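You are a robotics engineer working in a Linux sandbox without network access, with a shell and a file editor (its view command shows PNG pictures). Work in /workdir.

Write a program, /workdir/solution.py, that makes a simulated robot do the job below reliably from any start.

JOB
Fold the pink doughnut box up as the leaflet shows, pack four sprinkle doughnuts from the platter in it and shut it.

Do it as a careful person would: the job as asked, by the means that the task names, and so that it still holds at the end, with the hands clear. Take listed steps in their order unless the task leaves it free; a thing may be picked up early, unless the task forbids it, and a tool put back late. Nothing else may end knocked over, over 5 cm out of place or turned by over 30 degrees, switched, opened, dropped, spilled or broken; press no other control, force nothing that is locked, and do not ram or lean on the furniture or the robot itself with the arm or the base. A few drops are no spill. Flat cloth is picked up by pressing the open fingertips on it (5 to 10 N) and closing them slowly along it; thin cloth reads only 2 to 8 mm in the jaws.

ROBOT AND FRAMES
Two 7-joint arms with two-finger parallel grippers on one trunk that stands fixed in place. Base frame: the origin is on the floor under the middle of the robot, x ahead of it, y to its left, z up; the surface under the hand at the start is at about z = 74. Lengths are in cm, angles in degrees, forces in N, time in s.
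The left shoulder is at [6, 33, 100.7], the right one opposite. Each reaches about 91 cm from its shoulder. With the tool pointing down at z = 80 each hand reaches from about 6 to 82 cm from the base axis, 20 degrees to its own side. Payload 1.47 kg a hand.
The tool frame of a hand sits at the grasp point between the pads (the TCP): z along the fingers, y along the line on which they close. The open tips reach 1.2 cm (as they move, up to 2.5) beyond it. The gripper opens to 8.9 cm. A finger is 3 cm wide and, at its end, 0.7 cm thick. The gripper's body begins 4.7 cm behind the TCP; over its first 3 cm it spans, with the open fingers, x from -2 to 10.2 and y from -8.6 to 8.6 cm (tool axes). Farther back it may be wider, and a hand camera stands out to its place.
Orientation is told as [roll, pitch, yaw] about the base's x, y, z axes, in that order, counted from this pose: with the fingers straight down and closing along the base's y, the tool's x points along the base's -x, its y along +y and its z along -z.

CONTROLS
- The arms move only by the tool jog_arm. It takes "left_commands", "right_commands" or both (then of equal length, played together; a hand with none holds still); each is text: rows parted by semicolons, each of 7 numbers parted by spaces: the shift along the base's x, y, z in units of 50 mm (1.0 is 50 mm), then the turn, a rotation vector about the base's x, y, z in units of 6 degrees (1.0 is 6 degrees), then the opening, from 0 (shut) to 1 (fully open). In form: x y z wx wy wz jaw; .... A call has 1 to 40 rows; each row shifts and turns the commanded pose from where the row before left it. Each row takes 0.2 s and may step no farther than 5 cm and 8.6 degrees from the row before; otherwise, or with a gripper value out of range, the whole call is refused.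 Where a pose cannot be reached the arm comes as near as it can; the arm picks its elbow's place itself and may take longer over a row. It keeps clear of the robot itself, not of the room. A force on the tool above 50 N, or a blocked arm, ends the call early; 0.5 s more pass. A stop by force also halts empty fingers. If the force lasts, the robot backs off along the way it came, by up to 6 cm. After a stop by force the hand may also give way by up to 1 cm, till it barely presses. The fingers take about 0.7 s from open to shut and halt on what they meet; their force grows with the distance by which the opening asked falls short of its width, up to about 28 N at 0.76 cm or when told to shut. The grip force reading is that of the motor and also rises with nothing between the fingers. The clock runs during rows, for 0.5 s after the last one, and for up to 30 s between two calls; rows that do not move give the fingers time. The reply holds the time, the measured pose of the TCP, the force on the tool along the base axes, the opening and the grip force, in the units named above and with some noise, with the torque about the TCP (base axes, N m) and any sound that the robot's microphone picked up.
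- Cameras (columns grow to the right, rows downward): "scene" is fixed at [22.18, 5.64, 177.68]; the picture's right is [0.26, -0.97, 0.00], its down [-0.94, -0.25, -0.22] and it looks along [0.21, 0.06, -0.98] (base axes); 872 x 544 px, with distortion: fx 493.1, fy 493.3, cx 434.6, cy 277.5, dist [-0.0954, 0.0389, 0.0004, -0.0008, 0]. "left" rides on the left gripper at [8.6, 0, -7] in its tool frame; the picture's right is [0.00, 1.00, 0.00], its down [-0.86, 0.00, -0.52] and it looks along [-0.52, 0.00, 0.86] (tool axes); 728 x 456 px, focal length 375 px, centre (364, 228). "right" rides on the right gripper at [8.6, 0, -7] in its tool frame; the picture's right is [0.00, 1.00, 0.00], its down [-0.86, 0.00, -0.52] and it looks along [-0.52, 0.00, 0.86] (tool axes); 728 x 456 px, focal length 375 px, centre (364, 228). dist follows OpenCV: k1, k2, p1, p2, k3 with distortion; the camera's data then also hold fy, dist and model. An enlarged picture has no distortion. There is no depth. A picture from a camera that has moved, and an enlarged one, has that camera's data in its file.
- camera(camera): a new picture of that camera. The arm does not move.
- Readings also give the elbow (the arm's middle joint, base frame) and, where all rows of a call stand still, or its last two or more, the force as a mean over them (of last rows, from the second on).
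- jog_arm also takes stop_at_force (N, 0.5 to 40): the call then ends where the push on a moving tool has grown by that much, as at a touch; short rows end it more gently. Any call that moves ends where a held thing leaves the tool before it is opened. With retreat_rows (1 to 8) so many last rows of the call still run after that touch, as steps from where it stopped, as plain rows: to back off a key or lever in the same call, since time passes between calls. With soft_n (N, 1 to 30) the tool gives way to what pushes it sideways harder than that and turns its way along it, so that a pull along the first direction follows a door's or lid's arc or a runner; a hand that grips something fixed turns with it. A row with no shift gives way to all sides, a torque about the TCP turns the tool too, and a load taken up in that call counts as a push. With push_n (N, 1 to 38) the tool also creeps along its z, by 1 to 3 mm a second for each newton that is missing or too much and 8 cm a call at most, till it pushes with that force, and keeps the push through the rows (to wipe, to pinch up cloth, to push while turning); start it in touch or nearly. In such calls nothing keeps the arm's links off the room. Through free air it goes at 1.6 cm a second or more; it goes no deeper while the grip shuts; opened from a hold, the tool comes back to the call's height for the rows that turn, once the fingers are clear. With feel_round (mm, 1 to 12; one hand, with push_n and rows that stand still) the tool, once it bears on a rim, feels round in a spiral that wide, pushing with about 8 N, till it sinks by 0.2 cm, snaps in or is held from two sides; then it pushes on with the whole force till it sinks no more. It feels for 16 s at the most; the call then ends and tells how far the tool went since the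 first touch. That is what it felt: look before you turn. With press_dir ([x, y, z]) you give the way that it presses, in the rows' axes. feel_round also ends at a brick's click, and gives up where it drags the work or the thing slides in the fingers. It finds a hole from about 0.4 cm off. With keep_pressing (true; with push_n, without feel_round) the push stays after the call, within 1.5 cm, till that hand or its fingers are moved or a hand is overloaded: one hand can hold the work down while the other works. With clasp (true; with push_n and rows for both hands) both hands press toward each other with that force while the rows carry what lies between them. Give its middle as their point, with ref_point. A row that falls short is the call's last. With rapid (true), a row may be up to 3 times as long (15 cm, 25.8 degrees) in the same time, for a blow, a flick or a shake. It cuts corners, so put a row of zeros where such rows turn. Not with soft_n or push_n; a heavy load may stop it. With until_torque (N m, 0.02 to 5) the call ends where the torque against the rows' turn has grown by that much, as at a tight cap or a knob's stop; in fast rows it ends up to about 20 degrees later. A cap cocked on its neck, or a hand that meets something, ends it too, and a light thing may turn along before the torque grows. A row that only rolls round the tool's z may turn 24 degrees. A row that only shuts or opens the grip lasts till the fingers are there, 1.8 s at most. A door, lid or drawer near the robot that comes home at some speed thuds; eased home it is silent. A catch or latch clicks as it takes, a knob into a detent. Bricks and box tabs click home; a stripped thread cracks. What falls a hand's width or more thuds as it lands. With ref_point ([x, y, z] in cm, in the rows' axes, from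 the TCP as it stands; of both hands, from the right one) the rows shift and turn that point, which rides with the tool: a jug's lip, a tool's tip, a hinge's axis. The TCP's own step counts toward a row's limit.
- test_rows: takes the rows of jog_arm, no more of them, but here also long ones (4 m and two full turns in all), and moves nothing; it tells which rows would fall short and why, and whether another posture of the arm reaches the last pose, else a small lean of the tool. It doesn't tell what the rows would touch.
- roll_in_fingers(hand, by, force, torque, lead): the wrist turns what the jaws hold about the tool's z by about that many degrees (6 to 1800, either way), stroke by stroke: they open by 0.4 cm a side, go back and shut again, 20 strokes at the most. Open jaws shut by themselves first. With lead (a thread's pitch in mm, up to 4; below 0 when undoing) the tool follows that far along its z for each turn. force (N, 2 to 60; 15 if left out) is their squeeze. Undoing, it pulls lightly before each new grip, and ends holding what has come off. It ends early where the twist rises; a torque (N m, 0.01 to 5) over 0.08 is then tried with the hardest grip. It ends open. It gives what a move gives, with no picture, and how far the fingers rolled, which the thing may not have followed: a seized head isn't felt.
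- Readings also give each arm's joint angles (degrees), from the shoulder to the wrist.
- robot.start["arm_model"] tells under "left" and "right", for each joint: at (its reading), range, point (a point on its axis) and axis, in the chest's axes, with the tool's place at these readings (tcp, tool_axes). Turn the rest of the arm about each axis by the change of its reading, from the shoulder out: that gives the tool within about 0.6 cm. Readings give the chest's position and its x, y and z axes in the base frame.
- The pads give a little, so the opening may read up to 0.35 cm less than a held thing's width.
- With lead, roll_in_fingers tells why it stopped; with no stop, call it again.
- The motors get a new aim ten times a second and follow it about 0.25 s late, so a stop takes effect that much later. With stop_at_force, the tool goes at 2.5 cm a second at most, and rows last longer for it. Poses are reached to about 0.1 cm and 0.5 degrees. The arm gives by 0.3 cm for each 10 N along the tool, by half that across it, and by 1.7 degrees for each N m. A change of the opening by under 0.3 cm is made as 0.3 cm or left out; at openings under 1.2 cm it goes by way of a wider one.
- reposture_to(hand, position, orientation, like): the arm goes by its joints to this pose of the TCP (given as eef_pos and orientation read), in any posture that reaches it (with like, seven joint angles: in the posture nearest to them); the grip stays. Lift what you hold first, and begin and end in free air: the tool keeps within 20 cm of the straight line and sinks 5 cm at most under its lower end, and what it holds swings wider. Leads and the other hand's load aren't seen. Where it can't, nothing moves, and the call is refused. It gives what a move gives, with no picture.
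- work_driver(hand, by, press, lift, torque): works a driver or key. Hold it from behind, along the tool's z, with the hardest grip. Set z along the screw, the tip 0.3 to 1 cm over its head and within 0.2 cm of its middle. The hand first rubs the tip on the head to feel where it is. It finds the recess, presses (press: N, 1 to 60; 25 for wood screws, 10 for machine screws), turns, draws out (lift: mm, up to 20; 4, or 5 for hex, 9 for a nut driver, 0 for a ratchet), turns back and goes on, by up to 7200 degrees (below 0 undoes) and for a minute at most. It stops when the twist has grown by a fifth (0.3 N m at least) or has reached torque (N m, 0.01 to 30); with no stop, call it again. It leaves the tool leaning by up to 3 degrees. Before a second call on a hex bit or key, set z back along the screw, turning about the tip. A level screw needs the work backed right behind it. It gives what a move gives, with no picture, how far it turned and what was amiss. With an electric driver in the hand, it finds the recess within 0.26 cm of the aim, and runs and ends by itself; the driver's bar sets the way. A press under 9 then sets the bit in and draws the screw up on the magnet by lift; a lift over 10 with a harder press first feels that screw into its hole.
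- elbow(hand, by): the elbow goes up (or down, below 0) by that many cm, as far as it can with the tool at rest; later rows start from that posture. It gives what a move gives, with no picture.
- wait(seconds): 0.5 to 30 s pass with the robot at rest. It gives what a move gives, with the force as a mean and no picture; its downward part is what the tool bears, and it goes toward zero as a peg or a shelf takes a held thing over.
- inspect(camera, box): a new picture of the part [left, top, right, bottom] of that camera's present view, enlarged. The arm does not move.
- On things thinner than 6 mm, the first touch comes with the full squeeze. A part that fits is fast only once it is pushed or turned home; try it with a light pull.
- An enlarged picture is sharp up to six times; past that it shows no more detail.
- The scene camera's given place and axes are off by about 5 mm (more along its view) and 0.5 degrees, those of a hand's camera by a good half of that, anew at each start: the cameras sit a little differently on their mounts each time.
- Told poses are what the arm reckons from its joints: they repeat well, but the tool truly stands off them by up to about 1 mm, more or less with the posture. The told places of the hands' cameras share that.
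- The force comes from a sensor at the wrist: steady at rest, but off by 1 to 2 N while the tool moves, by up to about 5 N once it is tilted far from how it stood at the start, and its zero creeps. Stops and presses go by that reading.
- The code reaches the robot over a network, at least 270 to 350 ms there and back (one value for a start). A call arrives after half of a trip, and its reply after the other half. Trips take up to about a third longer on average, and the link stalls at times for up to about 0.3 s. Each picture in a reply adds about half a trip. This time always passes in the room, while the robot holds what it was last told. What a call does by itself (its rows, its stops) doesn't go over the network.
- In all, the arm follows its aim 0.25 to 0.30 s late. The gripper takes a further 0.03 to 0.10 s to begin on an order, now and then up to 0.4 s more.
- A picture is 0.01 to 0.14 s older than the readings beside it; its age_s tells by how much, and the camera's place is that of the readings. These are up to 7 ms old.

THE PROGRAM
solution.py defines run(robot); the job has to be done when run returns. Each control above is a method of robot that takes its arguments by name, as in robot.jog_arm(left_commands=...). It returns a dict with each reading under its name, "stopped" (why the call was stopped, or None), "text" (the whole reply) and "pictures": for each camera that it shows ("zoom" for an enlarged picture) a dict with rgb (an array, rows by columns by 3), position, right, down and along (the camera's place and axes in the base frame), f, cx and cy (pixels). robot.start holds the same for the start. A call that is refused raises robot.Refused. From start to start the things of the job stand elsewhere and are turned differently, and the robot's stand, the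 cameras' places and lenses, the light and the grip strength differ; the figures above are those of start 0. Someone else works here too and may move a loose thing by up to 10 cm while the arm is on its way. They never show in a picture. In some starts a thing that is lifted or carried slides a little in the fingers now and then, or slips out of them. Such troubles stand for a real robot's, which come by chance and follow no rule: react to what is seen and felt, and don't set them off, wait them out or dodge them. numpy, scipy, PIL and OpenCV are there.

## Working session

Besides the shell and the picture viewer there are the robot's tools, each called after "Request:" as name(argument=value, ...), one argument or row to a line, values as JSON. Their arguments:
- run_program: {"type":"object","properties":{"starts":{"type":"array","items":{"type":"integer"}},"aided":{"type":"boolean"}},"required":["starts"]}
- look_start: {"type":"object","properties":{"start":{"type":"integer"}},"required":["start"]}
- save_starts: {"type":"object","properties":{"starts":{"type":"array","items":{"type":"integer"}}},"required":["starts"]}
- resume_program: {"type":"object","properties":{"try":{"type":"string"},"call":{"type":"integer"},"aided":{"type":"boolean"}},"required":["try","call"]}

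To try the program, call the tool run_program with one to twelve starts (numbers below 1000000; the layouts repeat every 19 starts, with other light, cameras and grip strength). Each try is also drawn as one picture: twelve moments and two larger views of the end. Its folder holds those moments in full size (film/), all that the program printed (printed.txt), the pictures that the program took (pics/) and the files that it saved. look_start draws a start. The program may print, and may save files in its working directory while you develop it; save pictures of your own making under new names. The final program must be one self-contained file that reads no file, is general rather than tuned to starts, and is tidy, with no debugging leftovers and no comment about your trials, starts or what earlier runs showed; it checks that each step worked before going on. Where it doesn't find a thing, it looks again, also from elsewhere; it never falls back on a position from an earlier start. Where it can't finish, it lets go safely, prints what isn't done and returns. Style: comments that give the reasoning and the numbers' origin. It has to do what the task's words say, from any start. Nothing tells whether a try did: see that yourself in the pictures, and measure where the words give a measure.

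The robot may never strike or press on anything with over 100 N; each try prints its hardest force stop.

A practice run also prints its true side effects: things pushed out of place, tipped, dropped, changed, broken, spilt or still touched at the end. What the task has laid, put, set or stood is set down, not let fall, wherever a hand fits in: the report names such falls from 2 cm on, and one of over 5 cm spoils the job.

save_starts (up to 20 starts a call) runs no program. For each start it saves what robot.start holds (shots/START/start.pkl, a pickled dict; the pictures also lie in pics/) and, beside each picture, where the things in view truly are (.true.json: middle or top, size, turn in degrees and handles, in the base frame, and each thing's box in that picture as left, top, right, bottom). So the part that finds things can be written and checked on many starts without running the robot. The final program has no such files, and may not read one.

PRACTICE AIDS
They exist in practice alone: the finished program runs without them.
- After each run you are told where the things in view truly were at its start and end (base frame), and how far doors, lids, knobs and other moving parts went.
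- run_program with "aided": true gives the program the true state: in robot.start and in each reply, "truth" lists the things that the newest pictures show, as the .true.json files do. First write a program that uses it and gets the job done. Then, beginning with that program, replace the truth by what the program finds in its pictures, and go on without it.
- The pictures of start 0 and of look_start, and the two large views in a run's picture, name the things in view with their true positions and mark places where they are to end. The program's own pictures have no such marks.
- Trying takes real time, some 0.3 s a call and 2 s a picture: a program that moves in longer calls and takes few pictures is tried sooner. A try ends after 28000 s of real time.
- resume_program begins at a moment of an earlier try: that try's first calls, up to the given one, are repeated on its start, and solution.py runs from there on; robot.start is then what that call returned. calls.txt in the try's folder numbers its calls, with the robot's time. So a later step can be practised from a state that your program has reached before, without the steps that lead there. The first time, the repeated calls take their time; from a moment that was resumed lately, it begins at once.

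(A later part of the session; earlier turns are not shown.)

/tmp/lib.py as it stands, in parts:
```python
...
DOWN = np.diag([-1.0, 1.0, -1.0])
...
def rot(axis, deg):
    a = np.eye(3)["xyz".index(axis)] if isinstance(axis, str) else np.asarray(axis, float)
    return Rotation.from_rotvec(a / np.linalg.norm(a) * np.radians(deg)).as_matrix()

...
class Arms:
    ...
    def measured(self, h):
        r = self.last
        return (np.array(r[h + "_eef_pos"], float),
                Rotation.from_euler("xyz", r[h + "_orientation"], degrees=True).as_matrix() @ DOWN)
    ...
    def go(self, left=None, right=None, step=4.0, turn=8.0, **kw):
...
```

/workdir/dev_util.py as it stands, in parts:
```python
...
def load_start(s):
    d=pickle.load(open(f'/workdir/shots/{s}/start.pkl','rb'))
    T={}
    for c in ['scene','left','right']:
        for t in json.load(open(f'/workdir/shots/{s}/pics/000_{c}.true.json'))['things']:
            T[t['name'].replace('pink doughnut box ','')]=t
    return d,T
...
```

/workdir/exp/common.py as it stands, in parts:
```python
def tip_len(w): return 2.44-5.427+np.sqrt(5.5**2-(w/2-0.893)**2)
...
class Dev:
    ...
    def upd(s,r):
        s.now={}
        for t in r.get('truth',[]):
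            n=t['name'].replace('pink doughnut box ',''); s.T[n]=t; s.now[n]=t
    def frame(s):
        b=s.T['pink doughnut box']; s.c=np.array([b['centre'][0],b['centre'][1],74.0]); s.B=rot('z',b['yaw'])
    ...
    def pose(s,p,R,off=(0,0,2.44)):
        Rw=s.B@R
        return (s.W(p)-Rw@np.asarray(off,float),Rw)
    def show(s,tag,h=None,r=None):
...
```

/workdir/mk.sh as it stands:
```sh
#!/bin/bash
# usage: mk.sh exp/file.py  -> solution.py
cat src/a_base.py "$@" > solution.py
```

View /workdir/v/leaf.png

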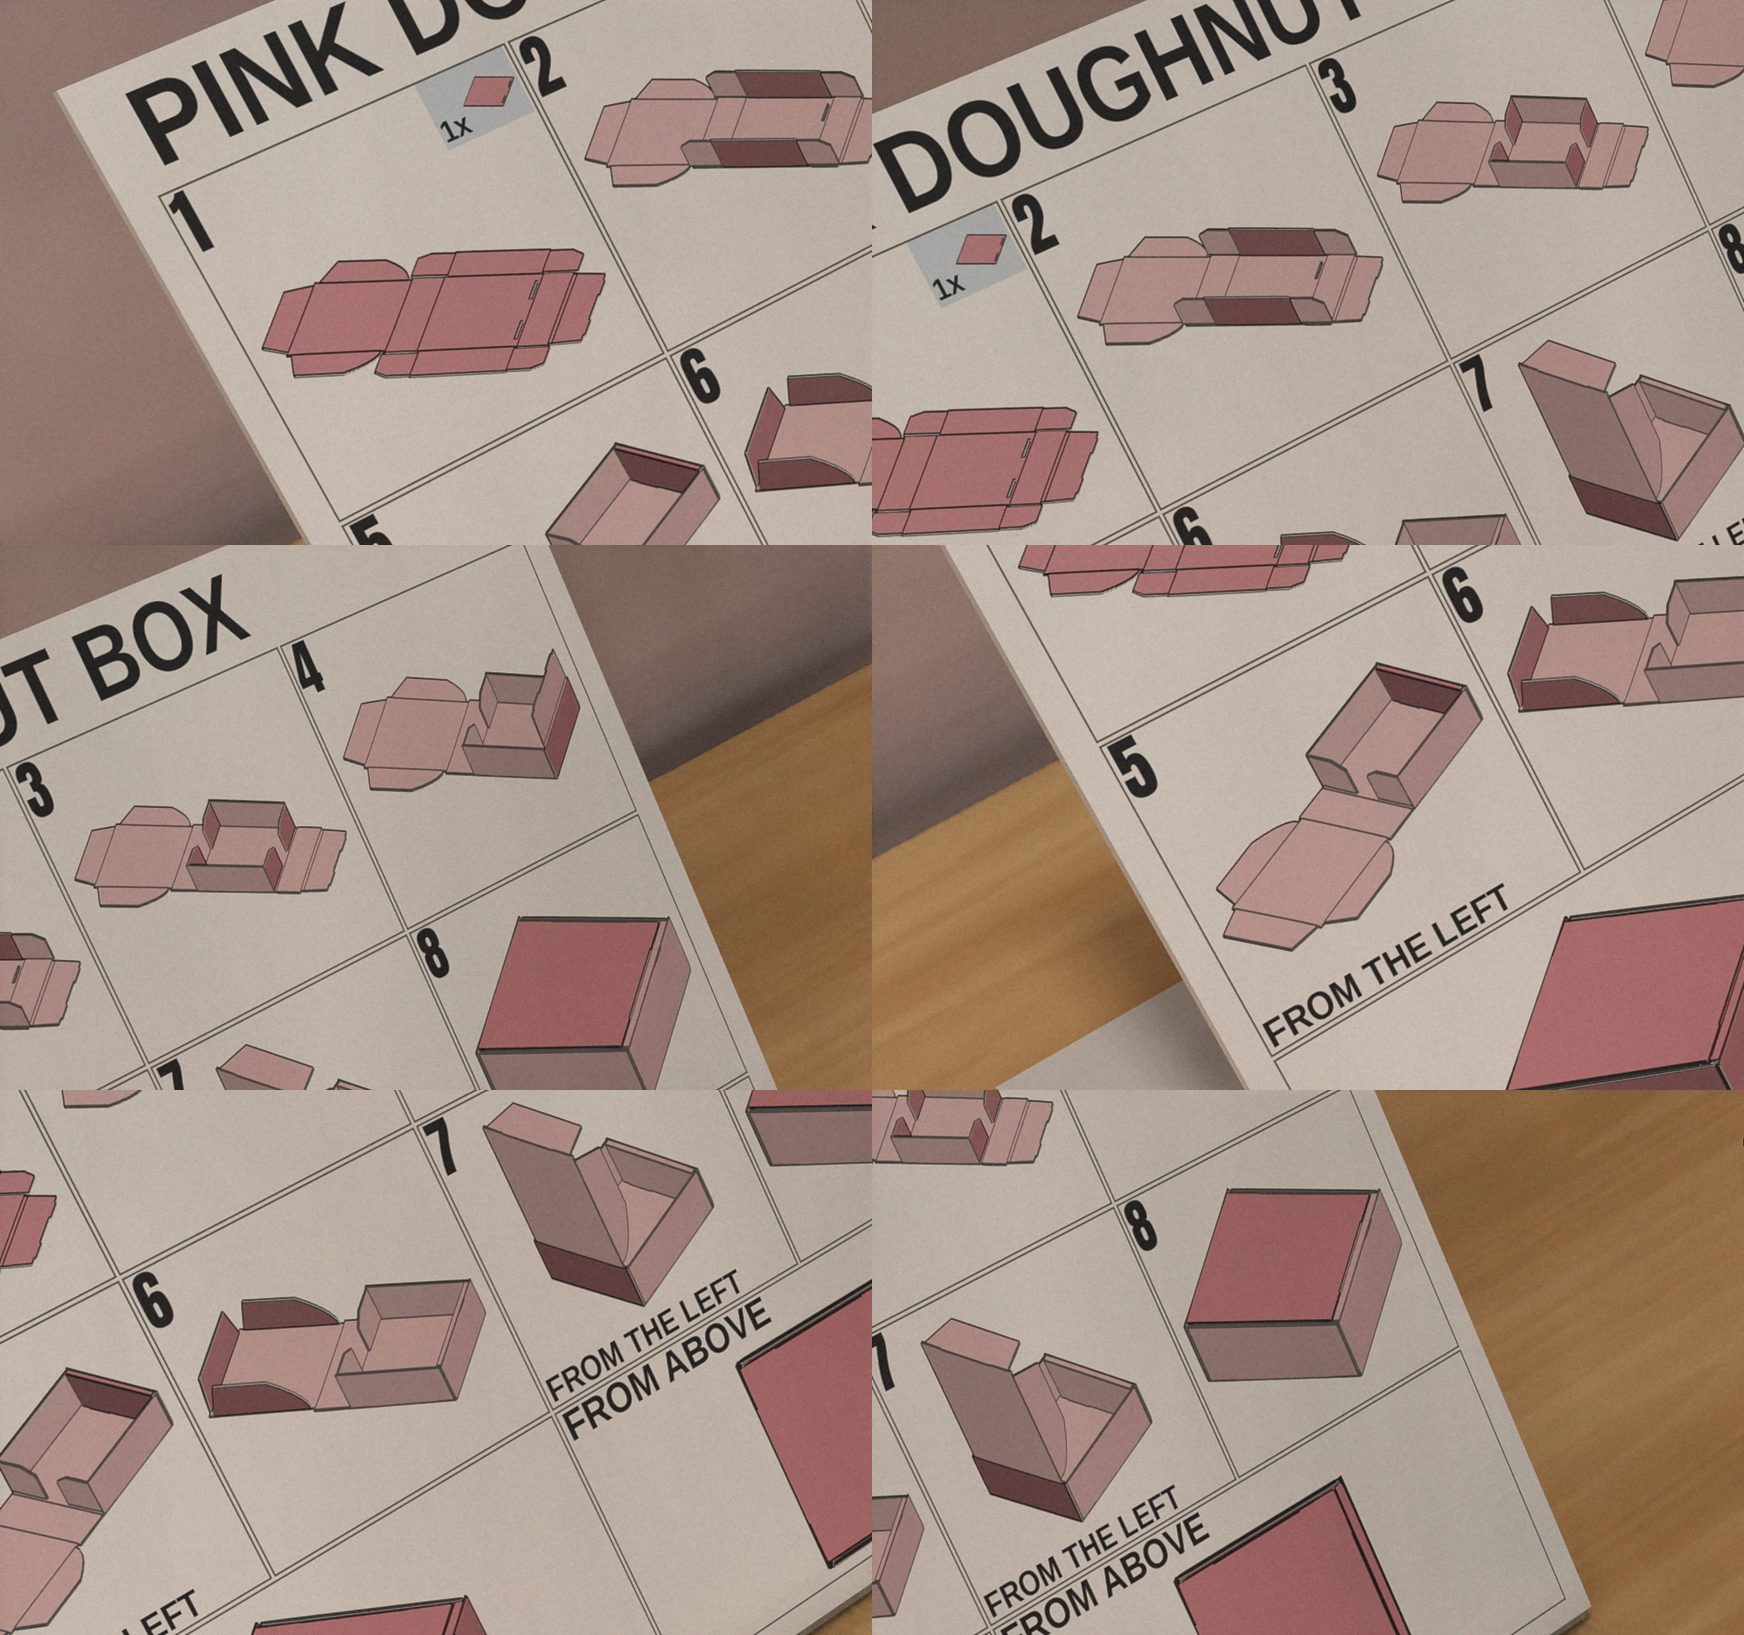

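View /workdir/v/plan.png

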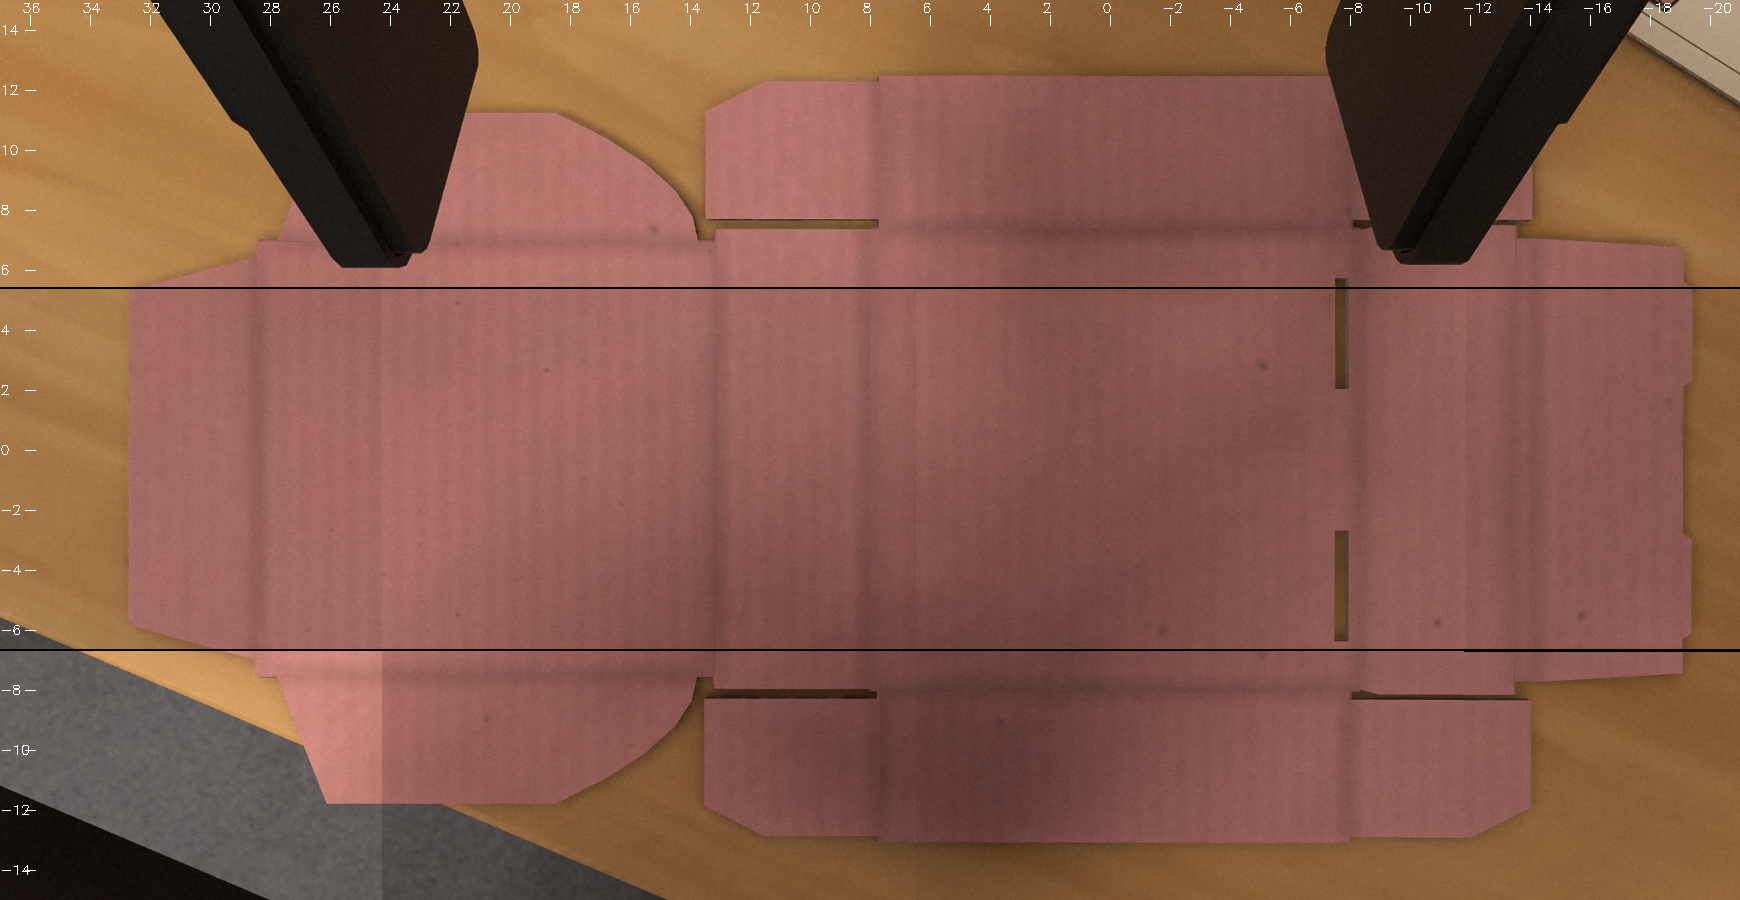

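```bash
cd /workdir; python -c "
from dev_util import *
d,T=load_start(3)
for k,v in T.items(): print(k,v)
print(d['arm_model'])
print(d['text'])
"; ls runs/013_start3 runs/013_start3/film
```

```text
pink doughnut box {'name': 'pink doughnut box', 'centre': [44.5, 15.9, 74.1], 'size': [15.3, 16.3, 0.3], 'yaw': 9.0, 'tilt': 0, 'foot_top_z': [74.0, 74.3], 'box': [617, 44, 728, 211]}
sprinkle doughnut {'name': 'sprinkle doughnut', 'centre': [47.1, -13.1, 75.7], 'size': [4.8, 4.8, 2.3], 'yaw': -151.0, 'tilt': 0, 'foot_top_z': [74.6, 76.9], 'box': [389, 134, 444, 187]}
inside {'name': 'pink doughnut box inside', 'top': [44.5, 16.1, 74.3], 'size': [12.6, 12.6], 'yaw': 9.0}
front wall {'name': 'pink doughnut box front wall', 'centre': [46.2, 5.3, 74.1], 'moves': 'turns', 'axis': [-0.99, -0.16, 0.0], 'pivot': [45.8, 7.9, 74.1], 'now': -0.0, 'shut_open': [90.0, 0.0], 'box': [566, 55, 650, 218]}
wall top {'name': 'pink doughnut box wall top', 'centre': [46.7, 2.5, 74.1], 'moves': 'turns', 'axis': [-0.99, -0.16, 0.0], 'pivot': [46.6, 2.8, 74.1], 'now': -0.0, 'shut_open': [90.0, 0.0], 'box': [562, 69, 588, 215]}
left side {'name': 'pink doughnut box left side', 'centre': [34.5, 14.3, 74.1], 'moves': 'turns', 'axis': [-0.16, 0.99, 0.0], 'pivot': [37.0, 14.7, 74.1], 'now': -0.0, 'shut_open': [90.0, 0.0], 'box': [653, 0, 728, 56]}
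right side {'name': 'pink doughnut box right side', 'centre': [54.6, 17.5, 74.1], 'moves': 'turns', 'axis': [0.16, -0.99, 0.0], 'pivot': [52.1, 17.1, 74.1], 'now': -0.0, 'shut_open': [90.0, 0.0], 'box': [610, 196, 728, 249]}
left front ear {'name': 'pink doughnut box left front ear', 'centre': [36.1, 3.7, 74.1], 'handles': [[37.5, 1.6, 74.1]], 'moves': 'turns', 'axis': [-0.99, -0.16, 0.0], 'pivot': [35.6, 6.6, 74.1], 'now': -0.0, 'shut_open': [90.0, 0.0], 'box': [581, 0, 667, 63]}
right front ear {'name': 'pink doughnut box right front ear', 'centre': [56.3, 6.9, 74.1], 'handles': [[56.2, 4.6, 74.1]], 'moves': 'turns', 'axis': [-0.99, -0.16, 0.0], 'pivot': [55.9, 9.8, 74.1], 'now': -0.0, 'shut_open': [90.0, 0.0], 'box': [558, 212, 620, 252]}
inner wall {'name': 'pink doughnut box inner wall', 'centre': [47.1, -0.3, 74.1], 'handles': [[47.4, -2.0, 74.1]], 'moves': 'turns', 'axis': [-0.99, -0.16, 0.0], 'pivot': [46.7, 2.2, 74.1], 'now': 0.0, 'shut_open': [90.0, 0.0], 'box': [512, 70, 580, 219]}
platter {'name': 'platter', 'centre': [45.5, -18.4, 74.9], 'size': [19.2, 19.2, 1.8], 'yaw': -151.0, 'tilt': 0, 'foot_top_z': [74.0, 75.8], 'box': [213, 0, 492, 257]}
back wall {'name': 'pink doughnut box back wall', 'centre': [42.9, 26.5, 74.1], 'moves': 'turns', 'axis': [0.99, 0.16, 0.0], 'pivot': [43.3, 24.0, 74.1], 'now': -0.0, 'shut_open': [90.0, 0.0]}
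left back ear {'name': 'pink doughnut box left back ear', 'centre': [32.8, 24.9, 74.1], 'handles': [[33.5, 27.2, 74.1]], 'moves': 'turns', 'axis': [0.99, 0.16, 0.0], 'pivot': [33.2, 22.1, 74.1], 'now': 0.0, 'shut_open': [90.0, 0.0]}
{'left': {'at': [40.45, -6.88, -11.76, 121.27, -1.52, 65.4, -150.61], 'range': [[-175.0, 175.0], [-116.0, 118.0], [-175.0, 175.0], [-3.0, 181.0], [-175.0, 175.0], [-95.0, 178.0], [-175.0, 175.0]], 'point': [[6.0, 33.0, 0.0], [6.0, 33.0, 0.0], [3.33, 35.28, 29.09], [7.91, 32.78, 29.7], [37.96, 16.08, 22.53], [37.96, 16.08, 22.53], [44.59, 12.34, 12.84]], 'axis': [[0.0, 0.0, -1.0], [0.6488, 0.761, 0.0], [0.0911, -0.0777, -0.9928], [0.4812, 0.8763, -0.0244], [-0.7925, 0.4467, 0.4151], [0.4909, 0.8712, -0.0003], [-0.001, 0.0009, 1.0]], 'slides': [False, False, False, False, False, False, False], 'tcp': [44.6, 12.33, -2.14], 'tool_axes': [[-1.0, 0.0002, -0.001], [0.0002, 1.0, -0.0009], [0.001, -0.0009, -1.0]]}, 'right': {'at': [81.78, -26.8, -49.55, 122.72, -20.74, 76.3, -139.38], 'range': [[-175.0, 175.0], [-116.0, 118.0], [-175.0, 175.0], [-3.0, 181.0], [-175.0, 175.0], [-95.0, 178.0], [-175.0, 175.0]], 'point': [[6.0, -33.0, 0.0], [6.0, -33.0, 0.0], [4.11, -46.08, 26.15], [8.5, -43.64, 27.69], [36.86, -22.96, 26.64], [36.86, -22.96, 26.64], [42.65, -18.02, 16.95]], 'axis': [[0.0, 0.0, 1.0], [-0.9897, 0.143, 0.0], [-0.0645, -0.4463, 0.8926], [-0.545, 0.765, 0.3431], [0.7382, 0.6319, -0.2363], [-0.6505, 0.7595, -0.001], [0.0012, -0.0003, -1.0]], 'slides': [False, False, False, False, False, False, False], 'tcp': [42.66, -18.03, 1.97], 'tool_axes': [[-1.0, 0.0007, -0.0012], [0.0007, 1.0, -0.0003], [0.0012, -0.0003, -1.0]]}}
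clock: 0.0
left_eef_pos: [44.6, 12.35, 98.58]
left_orientation: [-0.1, -0.1, 0.0]
left_contact_force: [0.0, 0.0, 0.0]
left_wrist_torque: [0.0, 0.0, 0.0]
left_gripper_width: 8.88
left_finger_force: 0.2
left_joint angles: [40.4, -6.9, -11.8, 121.3, -1.5, 65.4, -150.6]
left_elbow: [7.91, 32.81, 130.41]
right_eef_pos: [42.66, -18.0, 102.67]
right_orientation: [0.0, -0.1, 0.0]
right_contact_force: [0.0, 0.0, 0.0]
right_wrist_torque: [0.0, 0.0, 0.0]
right_gripper_width: 8.88
right_finger_force: 0.0
right_joint angles: [81.8, -26.8, -49.5, 122.7, -20.7, 76.3, -139.4]
right_elbow: [8.5, -43.6, 128.39]
chest position: [-0.01, 0.0, 100.7]
chest axes: [[1.0, 0.0004, 0.0], [-0.0004, 1.0, 0.0], [0.0, 0.0, 1.0]]
runs/013_start3:
calls.txt
film
film.png
pics
printed.txt
solution.py

runs/013_start3/film:
00_0s.png
01_7s.png
02_7s.png
03_14s.png
04_14s.png
05_20s.png
06_20s.png
07_26s.png
08_26s.png
09_31s.png
10_31s.png
11_34s.png
```

View /workdir/v/lay.png

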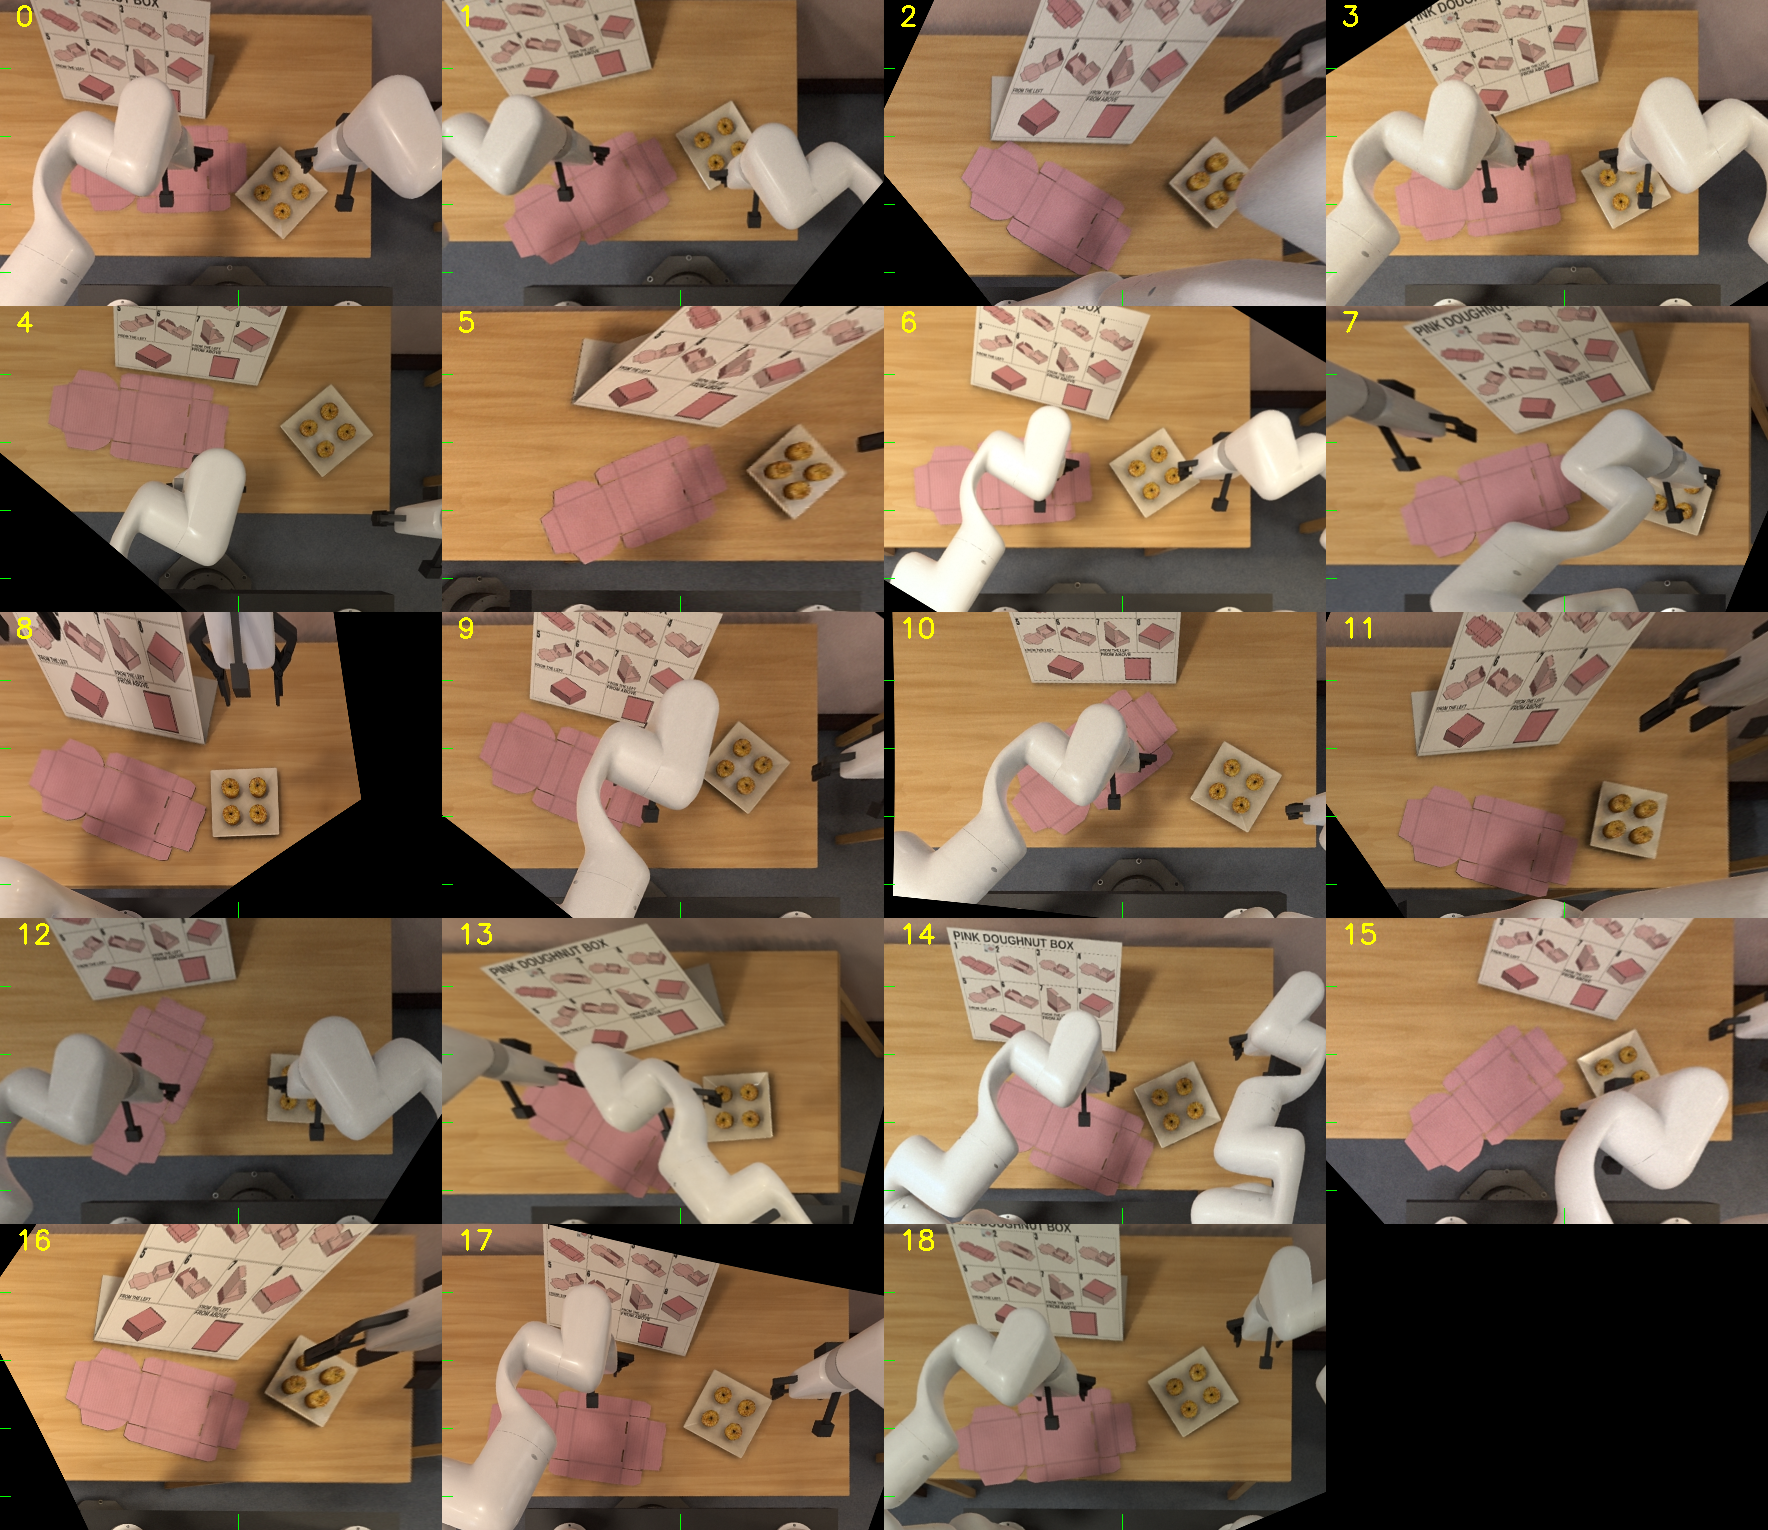

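```bash
cd /workdir; python -c "
from dev_util import *
for s in range(19):
    d,T=load_start(s)
    l=T.get('leaflet'); p=T.get('platter'); b=T['pink doughnut box']
    print(s,b['centre'][:2],b['yaw'],'|',p and (p['centre'][:2],p['yaw']),'|',l and (l['centre'],l['yaw'],l['size']), [k for k in T if not any(w in k for w in ('side','ear','wall','lid','box','platter','leaflet','sprinkle'))])
"; cat runs/015_start3/printed.txt | tail -20
```

```text
0 [50.6, 16.0] 2.0 | ([43.7, -13.0], 138.0) | None []
1 [45.6, 20.7] 28.0 | None | None []
2 [36.8, 15.8] -30.0 | ([46.7, -27.0], 46.0) | None []
3 [44.5, 15.9] 9.0 | ([45.5, -18.4], -151.0) | None []
4 [66.8, 22.6] -8.0 | ([64.1, -25.3], -50.0) | None []
5 [44.6, 11.7] 23.0 | ([49.9, -25.2], 43.0) | None []
6 [49.6, 26.7] 4.0 | ([51.6, -10.8], -56.0) | None []
7 [45.6, 14.4] 17.0 | ([45.4, -34.0], -107.0) | ([78.9, -3.5, 87.3], -72.0, [42.0, 19.3, 26.5]) []
8 [43.2, 29.8] -21.0 | ([43.2, -2.1], 92.0) | ([75.0, 28.7, 87.3], -102.0, [42.0, 19.3, 26.5]) []
9 [50.6, 27.2] -22.0 | ([54.0, -17.2], 51.0) | None []
10 [58.6, 4.8] 37.0 | None | None []
11 [32.3, 15.5] -15.0 | ([39.4, -17.7], -102.0) | ([70.2, 23.1, 87.3], -85.0, [42.0, 19.3, 26.5]) []
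12 [56.4, 23.8] 64.0 | ([48.9, -18.5], 176.0) | None []
13 [35.8, 18.6] -32.0 | ([45.2, -16.0], 4.0) | ([73.6, 11.1, 87.3], -76.0, [42.0, 19.3, 26.5]) []
14 [34.1, 10.2] -22.0 | ([44.7, -16.5], -154.0) | None []
15 [50.9, 18.0] 40.0 | ([54.3, -16.0], -62.0) | None []
16 [45.8, 17.9] -15.0 | None | None []
17 [37.2, 24.2] -8.0 | ([44.1, -13.3], -28.0) | ([75.5, 17.1, 87.3], -103.0, [42.0, 19.3, 26.5]) []
18 [37.9, 15.5] 8.0 | ([50.4, -20.8], 123.0) | None []
touch g0.4 T[-0.04  0.08  0.  ] o[1.5, -0.1, 99.2] l tcp[9.27 0.05 1.62] F[-0.1  0.1  1.1] w8.40 box[0.  0.  0.1] y9 t0  stopped in row 5 (left hand): the force on the tool changed by as much as was asked; the commanded pose now lies on the row's line, as far along as the tool got
close g0.6 T[-0.05  0.01 -0.01] o[1.4, 0.0, 98.7] l tcp[ 9.01 -0.11  1.94] F[ 0.3 -0.2  2.1] w7.57 box[0.  0.  0.2] y9 t0  
lift g0.9 T[-0.02  0.07  0.02] o[-25.5, 0.5, 98.9] l tcp[ 7.86 -0.21  1.51] F[-3.1 -0.2  6.3] w6.12 box[ 0.1 -0.1  0.1] y8 t0 RBE1 stopped in row 19 (left hand): the held thing left the tool; the commanded pose is now the measured one
40.217114912361154 6.261108349635665
[60.1, 26.8, -35.9, 141.9, 0.1, -4.8, -51.1] [68.9, -44.0, -44.9, 127.1, -29.4, 87.5, -145.3]
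wait g0.5 T[-0.02  0.03  0.  ] o[-26.0, 0.6, 98.9] l tcp[ 7.92 -0.2   1.49] F[-2.7 -0.2  4.9] w6.12 box[ 0.2 -0.1  0.1] y8 t0 RBE1 
off g0.1 T[-0.01  0.03  0.  ] o[-0.4, 0.0, 99.2] l tcp[ 9.74 -0.04  1.74] F[0.3 0.1 0.3] w8.61 box[-0.5 -0.   0.2] y8 t0 RBE1 
```

```bash
cd /workdir; cat >> exp/common.py <<'EOF'
def tool(psi,lu=0,lv=0): return rot('x',-lv)@rot('y',lu)@rot('z',psi)@DOWN
EOF
cat > exp/e5.py <<'EOF'
def run(robot):
    D=Dev(robot); A=D.A
    RL=tool(90,22,12); offL=(0,0,2.44)
    V=0
    A.go(left=[D.pose([4,10,20],tool(90),offL)+(0,),D.pose([4,0,8],RL,offL)]); 
    A.go(right=[D.pose([-13.5,V,20],tool(-90))+(0,)]); 
    A.go(left=[D.pose([4,0,1.4],RL,offL)]); 
    A.go(left=[(None,)]*10,push_n=36,keep_pressing=True,press_dir=[0,0,-1]); D.show('hold','left')
    # psi=-90: tool y = +u
    print(tool(-90)[:,1])
    W=6.0
    var=[('back',tool(-90),(0,0.62,2.44),0),
         ('backlean',tool(-90,0,-20),(-1.4,0.62,2.44),0),
         ('pad',tool(-90,-10,0),(0,-W/2,tip_len(W)),W/8.88),
         ('padlean',tool(-90,-10,-20),(-1.4,-W/2,tip_len(W)),W/8.88)]
    for name,RR,off,jaw in var:
        D.frame()
        A.go(right=[D.pose([-13.5,V,4],RR,off)+(jaw,)]+[(None,)]*3+[D.pose([-13.5,V,0.8],RR,off)])
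        A.go(right=[D.pose([-13.5,V,-0.5],RR,off)],step=0.2,stop_at_force=2); 
        z=(A.aim['right'][0]+A.aim['right'][1]@off)[2]-74; print(name,'z',round(z,2))
        def arc(a,L): return D.pose([-7.65-L*np.cos(np.radians(a)),V,z+L*np.sin(np.radians(a))],RR,off)
        for push,top in ((0.3,20),(0.55,22),(0.8,22)):
            D.frame()
            A.go(right=[D.pose([-13.5,V,2],RR,off),D.pose([-13.5,V,z],RR,off),(None,)]); 
            A.go(right=[arc(0,5.12),arc(0,5.12-push),(None,),(None,)]+[arc(a,5.12-push) for a in np.linspace(0,top,4)[1:]]); D.show('p%.2f'%push,'right')
            A.go(right=[D.pose([-14,V,3],RR,off)]); D.upd(A.last)
            if D.T['left side']['now']>3: D.show('off')
EOF
./mk.sh exp/common.py exp/e5.py
```

```text
(no output)
```

Request:
run_program(
  starts=[3],
  aided=true,
)

```text
start 3: the program ran to its end; ended at 91 s after 48 calls; force stops 0; side effects: doughnut box is still touched; picture: runs/016_start3/film.png
truly, at the start (base frame, cm): pink doughnut box middle [44.5, 15.9, 74.1], turned 9.0 degrees; sprinkle doughnut middle [40.2, -16.9, 75.7], turned -81.0 degrees; pink doughnut box inside top [44.5, 16.1, 74.3], turned 9.0 degrees; sprinkle doughnut middle [50.7, -20.0, 75.7], turned -11.0 degrees; sprinkle doughnut middle [43.9, -23.6, 75.7], turned 59.0 degrees; sprinkle doughnut middle [47.1, -13.1, 75.7], turned -151.0 degrees; pink doughnut box front wall middle [46.2, 5.3, 74.1], turned to -0.0 degrees (shut 90.0, open 0.0); pink doughnut box wall top middle [46.7, 2.5, 74.1], turned to -0.0 degrees (shut 90.0, open 0.0); pink doughnut box left side middle [34.5, 14.3, 74.1], turned to -0.0 degrees (shut 90.0, open 0.0); pink doughnut box right side middle [54.6, 17.5, 74.1],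 turned to -0.0 degrees (shut 90.0, open 0.0); pink doughnut box left front ear middle [36.1, 3.7, 74.1], turned to -0.0 degrees (shut 90.0, open 0.0); pink doughnut box right front ear middle [56.3, 6.9, 74.1], turned to -0.0 degrees (shut 90.0, open 0.0); pink doughnut box inner wall middle [47.1, -0.3, 74.1], turned to 0.0 degrees (shut 90.0, open 0.0); platter middle [45.5, -18.4, 74.9], turned -151.0 degrees; pink doughnut box back wall middle [42.9, 26.5, 74.1], turned to -0.0 degrees (shut 90.0, open 0.0); pink doughnut box left back ear middle [32.8, 24.9, 74.1], turned to 0.0 degrees (shut 90.0, open 0.0)
truly, at the end (base frame, cm): pink doughnut box middle [45.4, 15.9, 74.1], turned 8.0 degrees; sprinkle doughnut middle [40.2, -16.9, 75.7], turned -81.0 degrees; pink doughnut box inside top [45.4, 16.1, 74.3], turned 8.0 degrees; sprinkle doughnut middle [50.7, -20.0, 75.7], turned -11.0 degrees; sprinkle doughnut middle [43.9, -23.6, 75.7], turned 59.0 degrees; sprinkle doughnut middle [47.1, -13.1, 75.7], turned -151.0 degrees; pink doughnut box left side middle [35.3, 14.4, 74.2], turned to 0.1 degrees (shut 90.0, open 0.0); pink doughnut box right side middle [55.5, 17.4, 74.2], turned to 0.0 degrees (shut 90.0, open 0.0); pink doughnut box back wall middle [43.8, 26.5, 74.2], turned to 0.0 degrees (shut 90.0, open 0.0); pink doughnut box left back ear middle [33.7, 25.0, 74.2], turned to 0.0 degrees (shut 90.0, open 0.0); pink doughnut box right back ear middle [53.9, 27.9, 74.2], turned to 0.0 degrees (shut 90.0, open 0.0); pink doughnut box front wall middle [47.0, 5.3, 74.2], turned to 0.0 degrees (shut 90.0, open 0.0); pink doughnut box right front ear middle [57.1, 6.7, 74.2], turned to 0.0 degrees (shut 90.0, open 0.0); pink doughnut box left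 front ear middle [36.9, 3.8, 74.2], turned to 0.0 degrees (shut 90.0, open 0.0); pink doughnut box wall top middle [47.4, 2.4, 74.2], turned to -0.0 degrees (shut 90.0, open 0.0); pink doughnut box inner wall middle [47.8, -0.4, 74.2], turned to -0.0 degrees (shut 90.0, open 0.0)
truly, parts that move: pink doughnut box front wall turns from 90 (shut) to 0 (open) degrees: -0 at the start, -0 to -0 on the way, 0 at the end; pink doughnut box wall top turns from 90 (shut) to 0 (open) degrees: -0 at the start, -0 to -0 on the way, -0 at the end; pink doughnut box left side turns from 90 (shut) to 0 (open) degrees: -0 at the start, -0 to 14.1 on the way, 0.1 at the end; pink doughnut box right side turns from 90 (shut) to 0 (open) degrees: -0 at the start, -0 to -0 on the way, 0 at the end; pink doughnut box left front ear turns from 90 (shut) to 0 (open) degrees: -0 at the start, -0 to -0 on the way, 0 at the end; pink doughnut box right front ear turns from 90 (shut) to 0 (open) degrees: -0 at the start, -0 to -0 on the way, 0 at the end; pink doughnut box inner wall turns from 90 (shut) to 0 (open) degrees: 0 at the start, 0 to 0 on the way, -0 at the end; pink doughnut box back wall turns from 90 (shut) to 0 (open) degrees: -0 at the start, -0 to -0 on the way, 0 at the end
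hold l tcp[5.02 0.37 2.79] F[-12.2   5.5  36.9] w0.00 box[ 0.1 -0.   0.1] y9 t0  
[1.00000000e+00 2.22044605e-16 0.00000000e+00]
back z 0.01
p0.30 r tcp[-1.274e+01 -1.000e-02  4.110e+00] F[ 0.1 -0.1  0. ] w0.00 box[ 0.1 -0.   0.1] y9 t0 LS1 
p0.55 r tcp[-12.45   0.06   4.08] F[ 0.4 -0.1 -0.2] w0.00 box[ 0.2 -0.   0.1] y9 t0  
p0.80 r tcp[-12.82   0.05   3.65] F[-8.8 -0.9 -2. ] w0.00 box[ 0.3 -0.   0.1] y9 t0 LS14 
backlean z 0.03
p0.30 r tcp[-12.71   0.49   4.44] F[ 0.2  0.1 -0.2] w0.00 box[0.  0.  0.1] y9 t0  
p0.55 r tcp[-13.05   0.55   4.19] F[-7.1 -0.8 -2.4] w0.00 box[0.  0.  0.1] y9 t0 LS14 
p0.80 r tcp[-12.99   0.51   3.99] F[-9.2 -0.5 -1.7] w0.00 box[ 0.1 -0.   0.1] y9 t0 LS14 
pad z 0.11
p0.30 r tcp[-9.58  0.07  4.31] F[ 0.2 -0.  -0.1] w6.01 box[0.  0.  0.1] y9 t0  
p0.55 r tcp[-9.3   0.1   4.33] F[0.  0.3 0.1] w6.01 box[0.  0.  0.1] y9 t0  
p0.80 r tcp[-9.7   0.03  3.81] F[-8.8 -1.8 -2. ] w6.20 box[0.  0.  0.1] y9 t0 LS14 
padlean z 0.12
p0.30 r tcp[-9.55  0.45  4.7 ] F[ 0.2 -0.1  0. ] w6.01 box[0.  0.  0.1] y8 t0 LS1 
p0.55 r tcp[-9.27  0.44  4.72] F[-0.2  0.2 -0.4] w6.01 box[0.  0.  0.1] y8 t0  
p0.80 r tcp[-9.75  0.54  4.22] F[-9.2  0.2 -2. ] w6.20 box[0.  0.  0.1] y8 t0 LS14
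```

```bash
cd /workdir; cat > exp/e6.py <<'EOF'
def run(robot):
    D=Dev(robot); A=D.A
    RL=tool(90,22,12); offL=(0,0,2.44)
    V=0
    A.go(left=[D.pose([4,10,20],tool(90),offL)+(0,),D.pose([4,0,8],RL,offL)]); 
    A.go(right=[D.pose([-13.5,V,20],tool(-90))+(0,)]); 
    A.go(left=[D.pose([4,0,1.4],RL,offL)]); 
    A.go(left=[(None,)]*10,push_n=36,keep_pressing=True,press_dir=[0,0,-1]); D.show('hold','left')
    RR,off,jaw=tool(-90,0,-20),(-1.4,0.62,2.44),0
    D.frame()
    A.go(right=[D.pose([-13.5,V,4],RR,off)+(jaw,)]+[(None,)]*3+[D.pose([-13.5,V,0.8],RR,off)])
    A.go(right=[D.pose([-13.5,V,-0.5],RR,off)],step=0.2,stop_at_force=2); 
    z=(A.aim['right'][0]+A.aim['right'][1]@off)[2]-74
    def arc(a,L): return D.pose([-7.65-L*np.cos(np.radians(a)),V,z+L*np.sin(np.radians(a))],RR,off)
    def tip(): p,R=A.measured('right'); return ((p+R@off-D.c)@D.B).round(2)
    push=1.2
    A.go(right=[arc(0,5.12),arc(0,5.12-push),(None,),(None,)]+[arc(a,5.12-push) for a in np.linspace(0,45,6)[1:]]); D.show('a45 %s'%tip(),'right')
    for a in (60,75,90,100,110,120):
        A.go(right=[arc(a-5,5.12-push),arc(a,5.12-push),(None,),(None,)]); D.show('a%d %s'%(a,tip()),'right')
    A.go(right=[arc(70,5)]); D.show('off')
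    for t in (1,3,10):
        A.last=robot.wait(seconds=t); D.show('wait%d'%t)
    for a in (125,130,135):
        A.go(right=[arc(80,3.9),arc(100,3.9),arc(a,3.9),(None,),(None,)]); D.show('a%d %s'%(a,tip()),'right')
        A.go(right=[arc(70,5)]); D.show('off')
    robot.camera(camera='right')
EOF
./mk.sh exp/common.py exp/e6.py
```

```text
(no output)
```

Request:
run_program(
  starts=[3],
  aided=true,
)

```text
start 3: the program ran to its end; ended at 58 s after 24 calls; force stops 0; side effects: doughnut box is still touched; picture: runs/017_start3/film.png
truly, at the start (base frame, cm): pink doughnut box middle [44.5, 15.9, 74.1], turned 9.0 degrees; sprinkle doughnut middle [40.2, -16.9, 75.7], turned -81.0 degrees; pink doughnut box inside top [44.5, 16.1, 74.3], turned 9.0 degrees; sprinkle doughnut middle [50.7, -20.0, 75.7], turned -11.0 degrees; sprinkle doughnut middle [43.9, -23.6, 75.7], turned 59.0 degrees; sprinkle doughnut middle [47.1, -13.1, 75.7], turned -151.0 degrees; pink doughnut box front wall middle [46.2, 5.3, 74.1], turned to -0.0 degrees (shut 90.0, open 0.0); pink doughnut box wall top middle [46.7, 2.5, 74.1], turned to -0.0 degrees (shut 90.0, open 0.0); pink doughnut box left side middle [34.5, 14.3, 74.1], turned to -0.0 degrees (shut 90.0, open 0.0); pink doughnut box right side middle [54.6, 17.5, 74.1], turned to -0.0 degrees (shut 90.0, open 0.0); pink doughnut box left front ear middle [36.1, 3.7, 74.1], turned to -0.0 degrees (shut 90.0, open 0.0); pink doughnut box right front ear middle [56.3, 6.9, 74.1], turned to -0.0 degrees (shut 90.0, open 0.0); pink doughnut box inner wall middle [47.1, -0.3, 74.1], turned to 0.0 degrees (shut 90.0, open 0.0); platter middle [45.5, -18.4, 74.9], turned -151.0 degrees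; pink doughnut box back wall middle [42.9, 26.5, 74.1], turned to -0.0 degrees (shut 90.0, open 0.0); pink doughnut box left back ear middle [32.8, 24.9, 74.1], turned to 0.0 degrees (shut 90.0, open 0.0)
truly, at the end (base frame, cm): pink doughnut box middle [45.4, 15.9, 74.1], turned 8.0 degrees; sprinkle doughnut middle [40.2, -16.9, 75.7], turned -81.0 degrees; pink doughnut box inside top [45.4, 16.1, 74.3], turned 8.0 degrees; sprinkle doughnut middle [50.7, -20.0, 75.7], turned -11.0 degrees; sprinkle doughnut middle [43.9, -23.6, 75.7], turned 59.0 degrees; sprinkle doughnut middle [47.1, -13.1, 75.7], turned -151.0 degrees; pink doughnut box left side middle [36.2, 14.6, 76.1], turned to 49.5 degrees (shut 90.0, open 0.0); pink doughnut box right side middle [55.5, 17.4, 74.2], turned to 0.0 degrees (shut 90.0, open 0.0); pink doughnut box left back ear middle [34.7, 25.2, 76.1], turned to 0.0 degrees (shut 90.0, open 0.0); pink doughnut box back wall middle [43.9, 26.6, 74.1], turned to 0.0 degrees (shut 90.0, open 0.0); pink doughnut box right back ear middle [54.0, 28.0, 74.2], turned to 0.0 degrees (shut 90.0, open 0.0); pink doughnut box left front ear middle [37.7, 4.0, 76.1], turned to 0.0 degrees (shut 90.0, open 0.0); pink doughnut box front wall middle [46.9, 5.3, 74.2], turned to 0.0 degrees (shut 90.0, open 0.0); pink doughnut box right front ear middle [57.0, 6.8, 74.2], turned to 0.0 degrees (shut 90.0, open 0.0); pink doughnut box wall top middle [47.3, 2.5, 74.2], turned to -0.0 degrees (shut 90.0, open 0.0); pink doughnut box inner wall middle [47.7, -0.4, 74.2], turned to -0.0 degrees (shut 90.0, open 0.0)
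truly, parts that move: pink doughnut box front wall turns from 90 (shut) to 0 (open) degrees: -0 at the start, -0 to -0 on the way, 0 at the end; pink doughnut box wall top turns from 90 (shut) to 0 (open) degrees: -0 at the start, -0 to -0 on the way, -0 at the end; pink doughnut box left side turns from 90 (shut) to 0 (open) degrees: -0 at the start, -0 to 109.8 on the way, 49.5 at the end; pink doughnut box right side turns from 90 (shut) to 0 (open) degrees: -0 at the start, -0 to -0 on the way, 0 at the end; pink doughnut box left front ear turns from 90 (shut) to 0 (open) degrees: -0 at the start, -0 to -0 on the way, 0 at the end; pink doughnut box right front ear turns from 90 (shut) to 0 (open) degrees: -0 at the start, -0 to -0 on the way, 0 at the end; pink doughnut box inner wall turns from 90 (shut) to 0 (open) degrees: 0 at the start, 0 to 0 on the way, -0 at the end; pink doughnut box back wall turns from 90 (shut) to 0 (open) degrees: -0 at the start, -0 to -0 on the way, 0 at the end
hold l tcp[5.06 0.4  2.79] F[-11.1   6.   36.6] w0.00 box[ 0.1 -0.   0.1] y9 t0  
a45 [-11.23   0.03   2.52] r tcp[-11.81   0.52   5.3 ] F[-10.5  -1.7   0.5] w0.00 box[ 0.6 -0.1  0.1] y9 t0 LS30 
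a60 [-10.4    0.09   3.46] r tcp[-10.97   0.58   6.24] F[-13.1  -3.2   6.6] w0.00 box[ 0.7 -0.1  0.1] y9 t0 LS44 
a75 [-9.18  0.13  4.36] r tcp[-9.77  0.62  7.14] F[-11.9  -5.3  13.5] w0.00 box[ 0.7 -0.   0.1] y8 t0 LS61 
a90 [-7.57  0.13  4.87] r tcp[-8.2   0.61  7.64] F[-6.2 -4.2 15.9] w0.00 box[ 0.7 -0.   0.1] y8 t0 LS80 
a100 [-6.96 -0.01  4.1 ] r tcp[-7.58  0.47  6.87] F[-2.8 -2.   4.1] w0.00 box[ 0.7 -0.   0.1] y8 t0 LS92 
a110 [-6.32  0.    4.06] r tcp[-6.94  0.48  6.83] F[-2.8 -2.   6.2] w0.00 box[ 0.7 -0.   0.1] y8 t0 LS99 
a120 [-5.56  0.01  3.85] r tcp[-6.19  0.49  6.62] F[-1.2 -2.   6.8] w0.00 box[ 0.7 -0.   0.1] y8 t0 LS110 
off box[ 0.7 -0.   0.1] y8 t0 LS57 
wait1 box[ 0.8 -0.   0.1] y8 t0 LS57 
wait3 box[ 0.8 -0.   0.1] y8 t0 LS57 
wait10 box[ 0.8 -0.   0.1] y8 t0 LS57 
a125 [-5.46  0.01  3.2 ] r tcp[-6.08  0.5   5.97] F[ 0.2 -0.3  0.1] w0.00 box[ 0.8 -0.   0.1] y8 t0 LS53 
off box[ 0.8 -0.   0.1] y8 t0 LS53 
a130 [-5.15  0.    3.  ] r tcp[-5.76  0.49  5.77] F[ 0.3 -0.2 -0.2] w0.00 box[ 0.8 -0.   0.1] y8 t0 LS50 
off box[ 0.8 -0.   0.1] y8 t0 LS50 
a135 [-4.9  -0.03  2.75] r tcp[-5.52  0.45  5.52] F[ 0.4 -0.3  0.1] w0.00 box[ 0.8 -0.1  0.1] y8 t0 LS50 
off box[ 0.8 -0.1  0.1] y8 t0 LS50
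```

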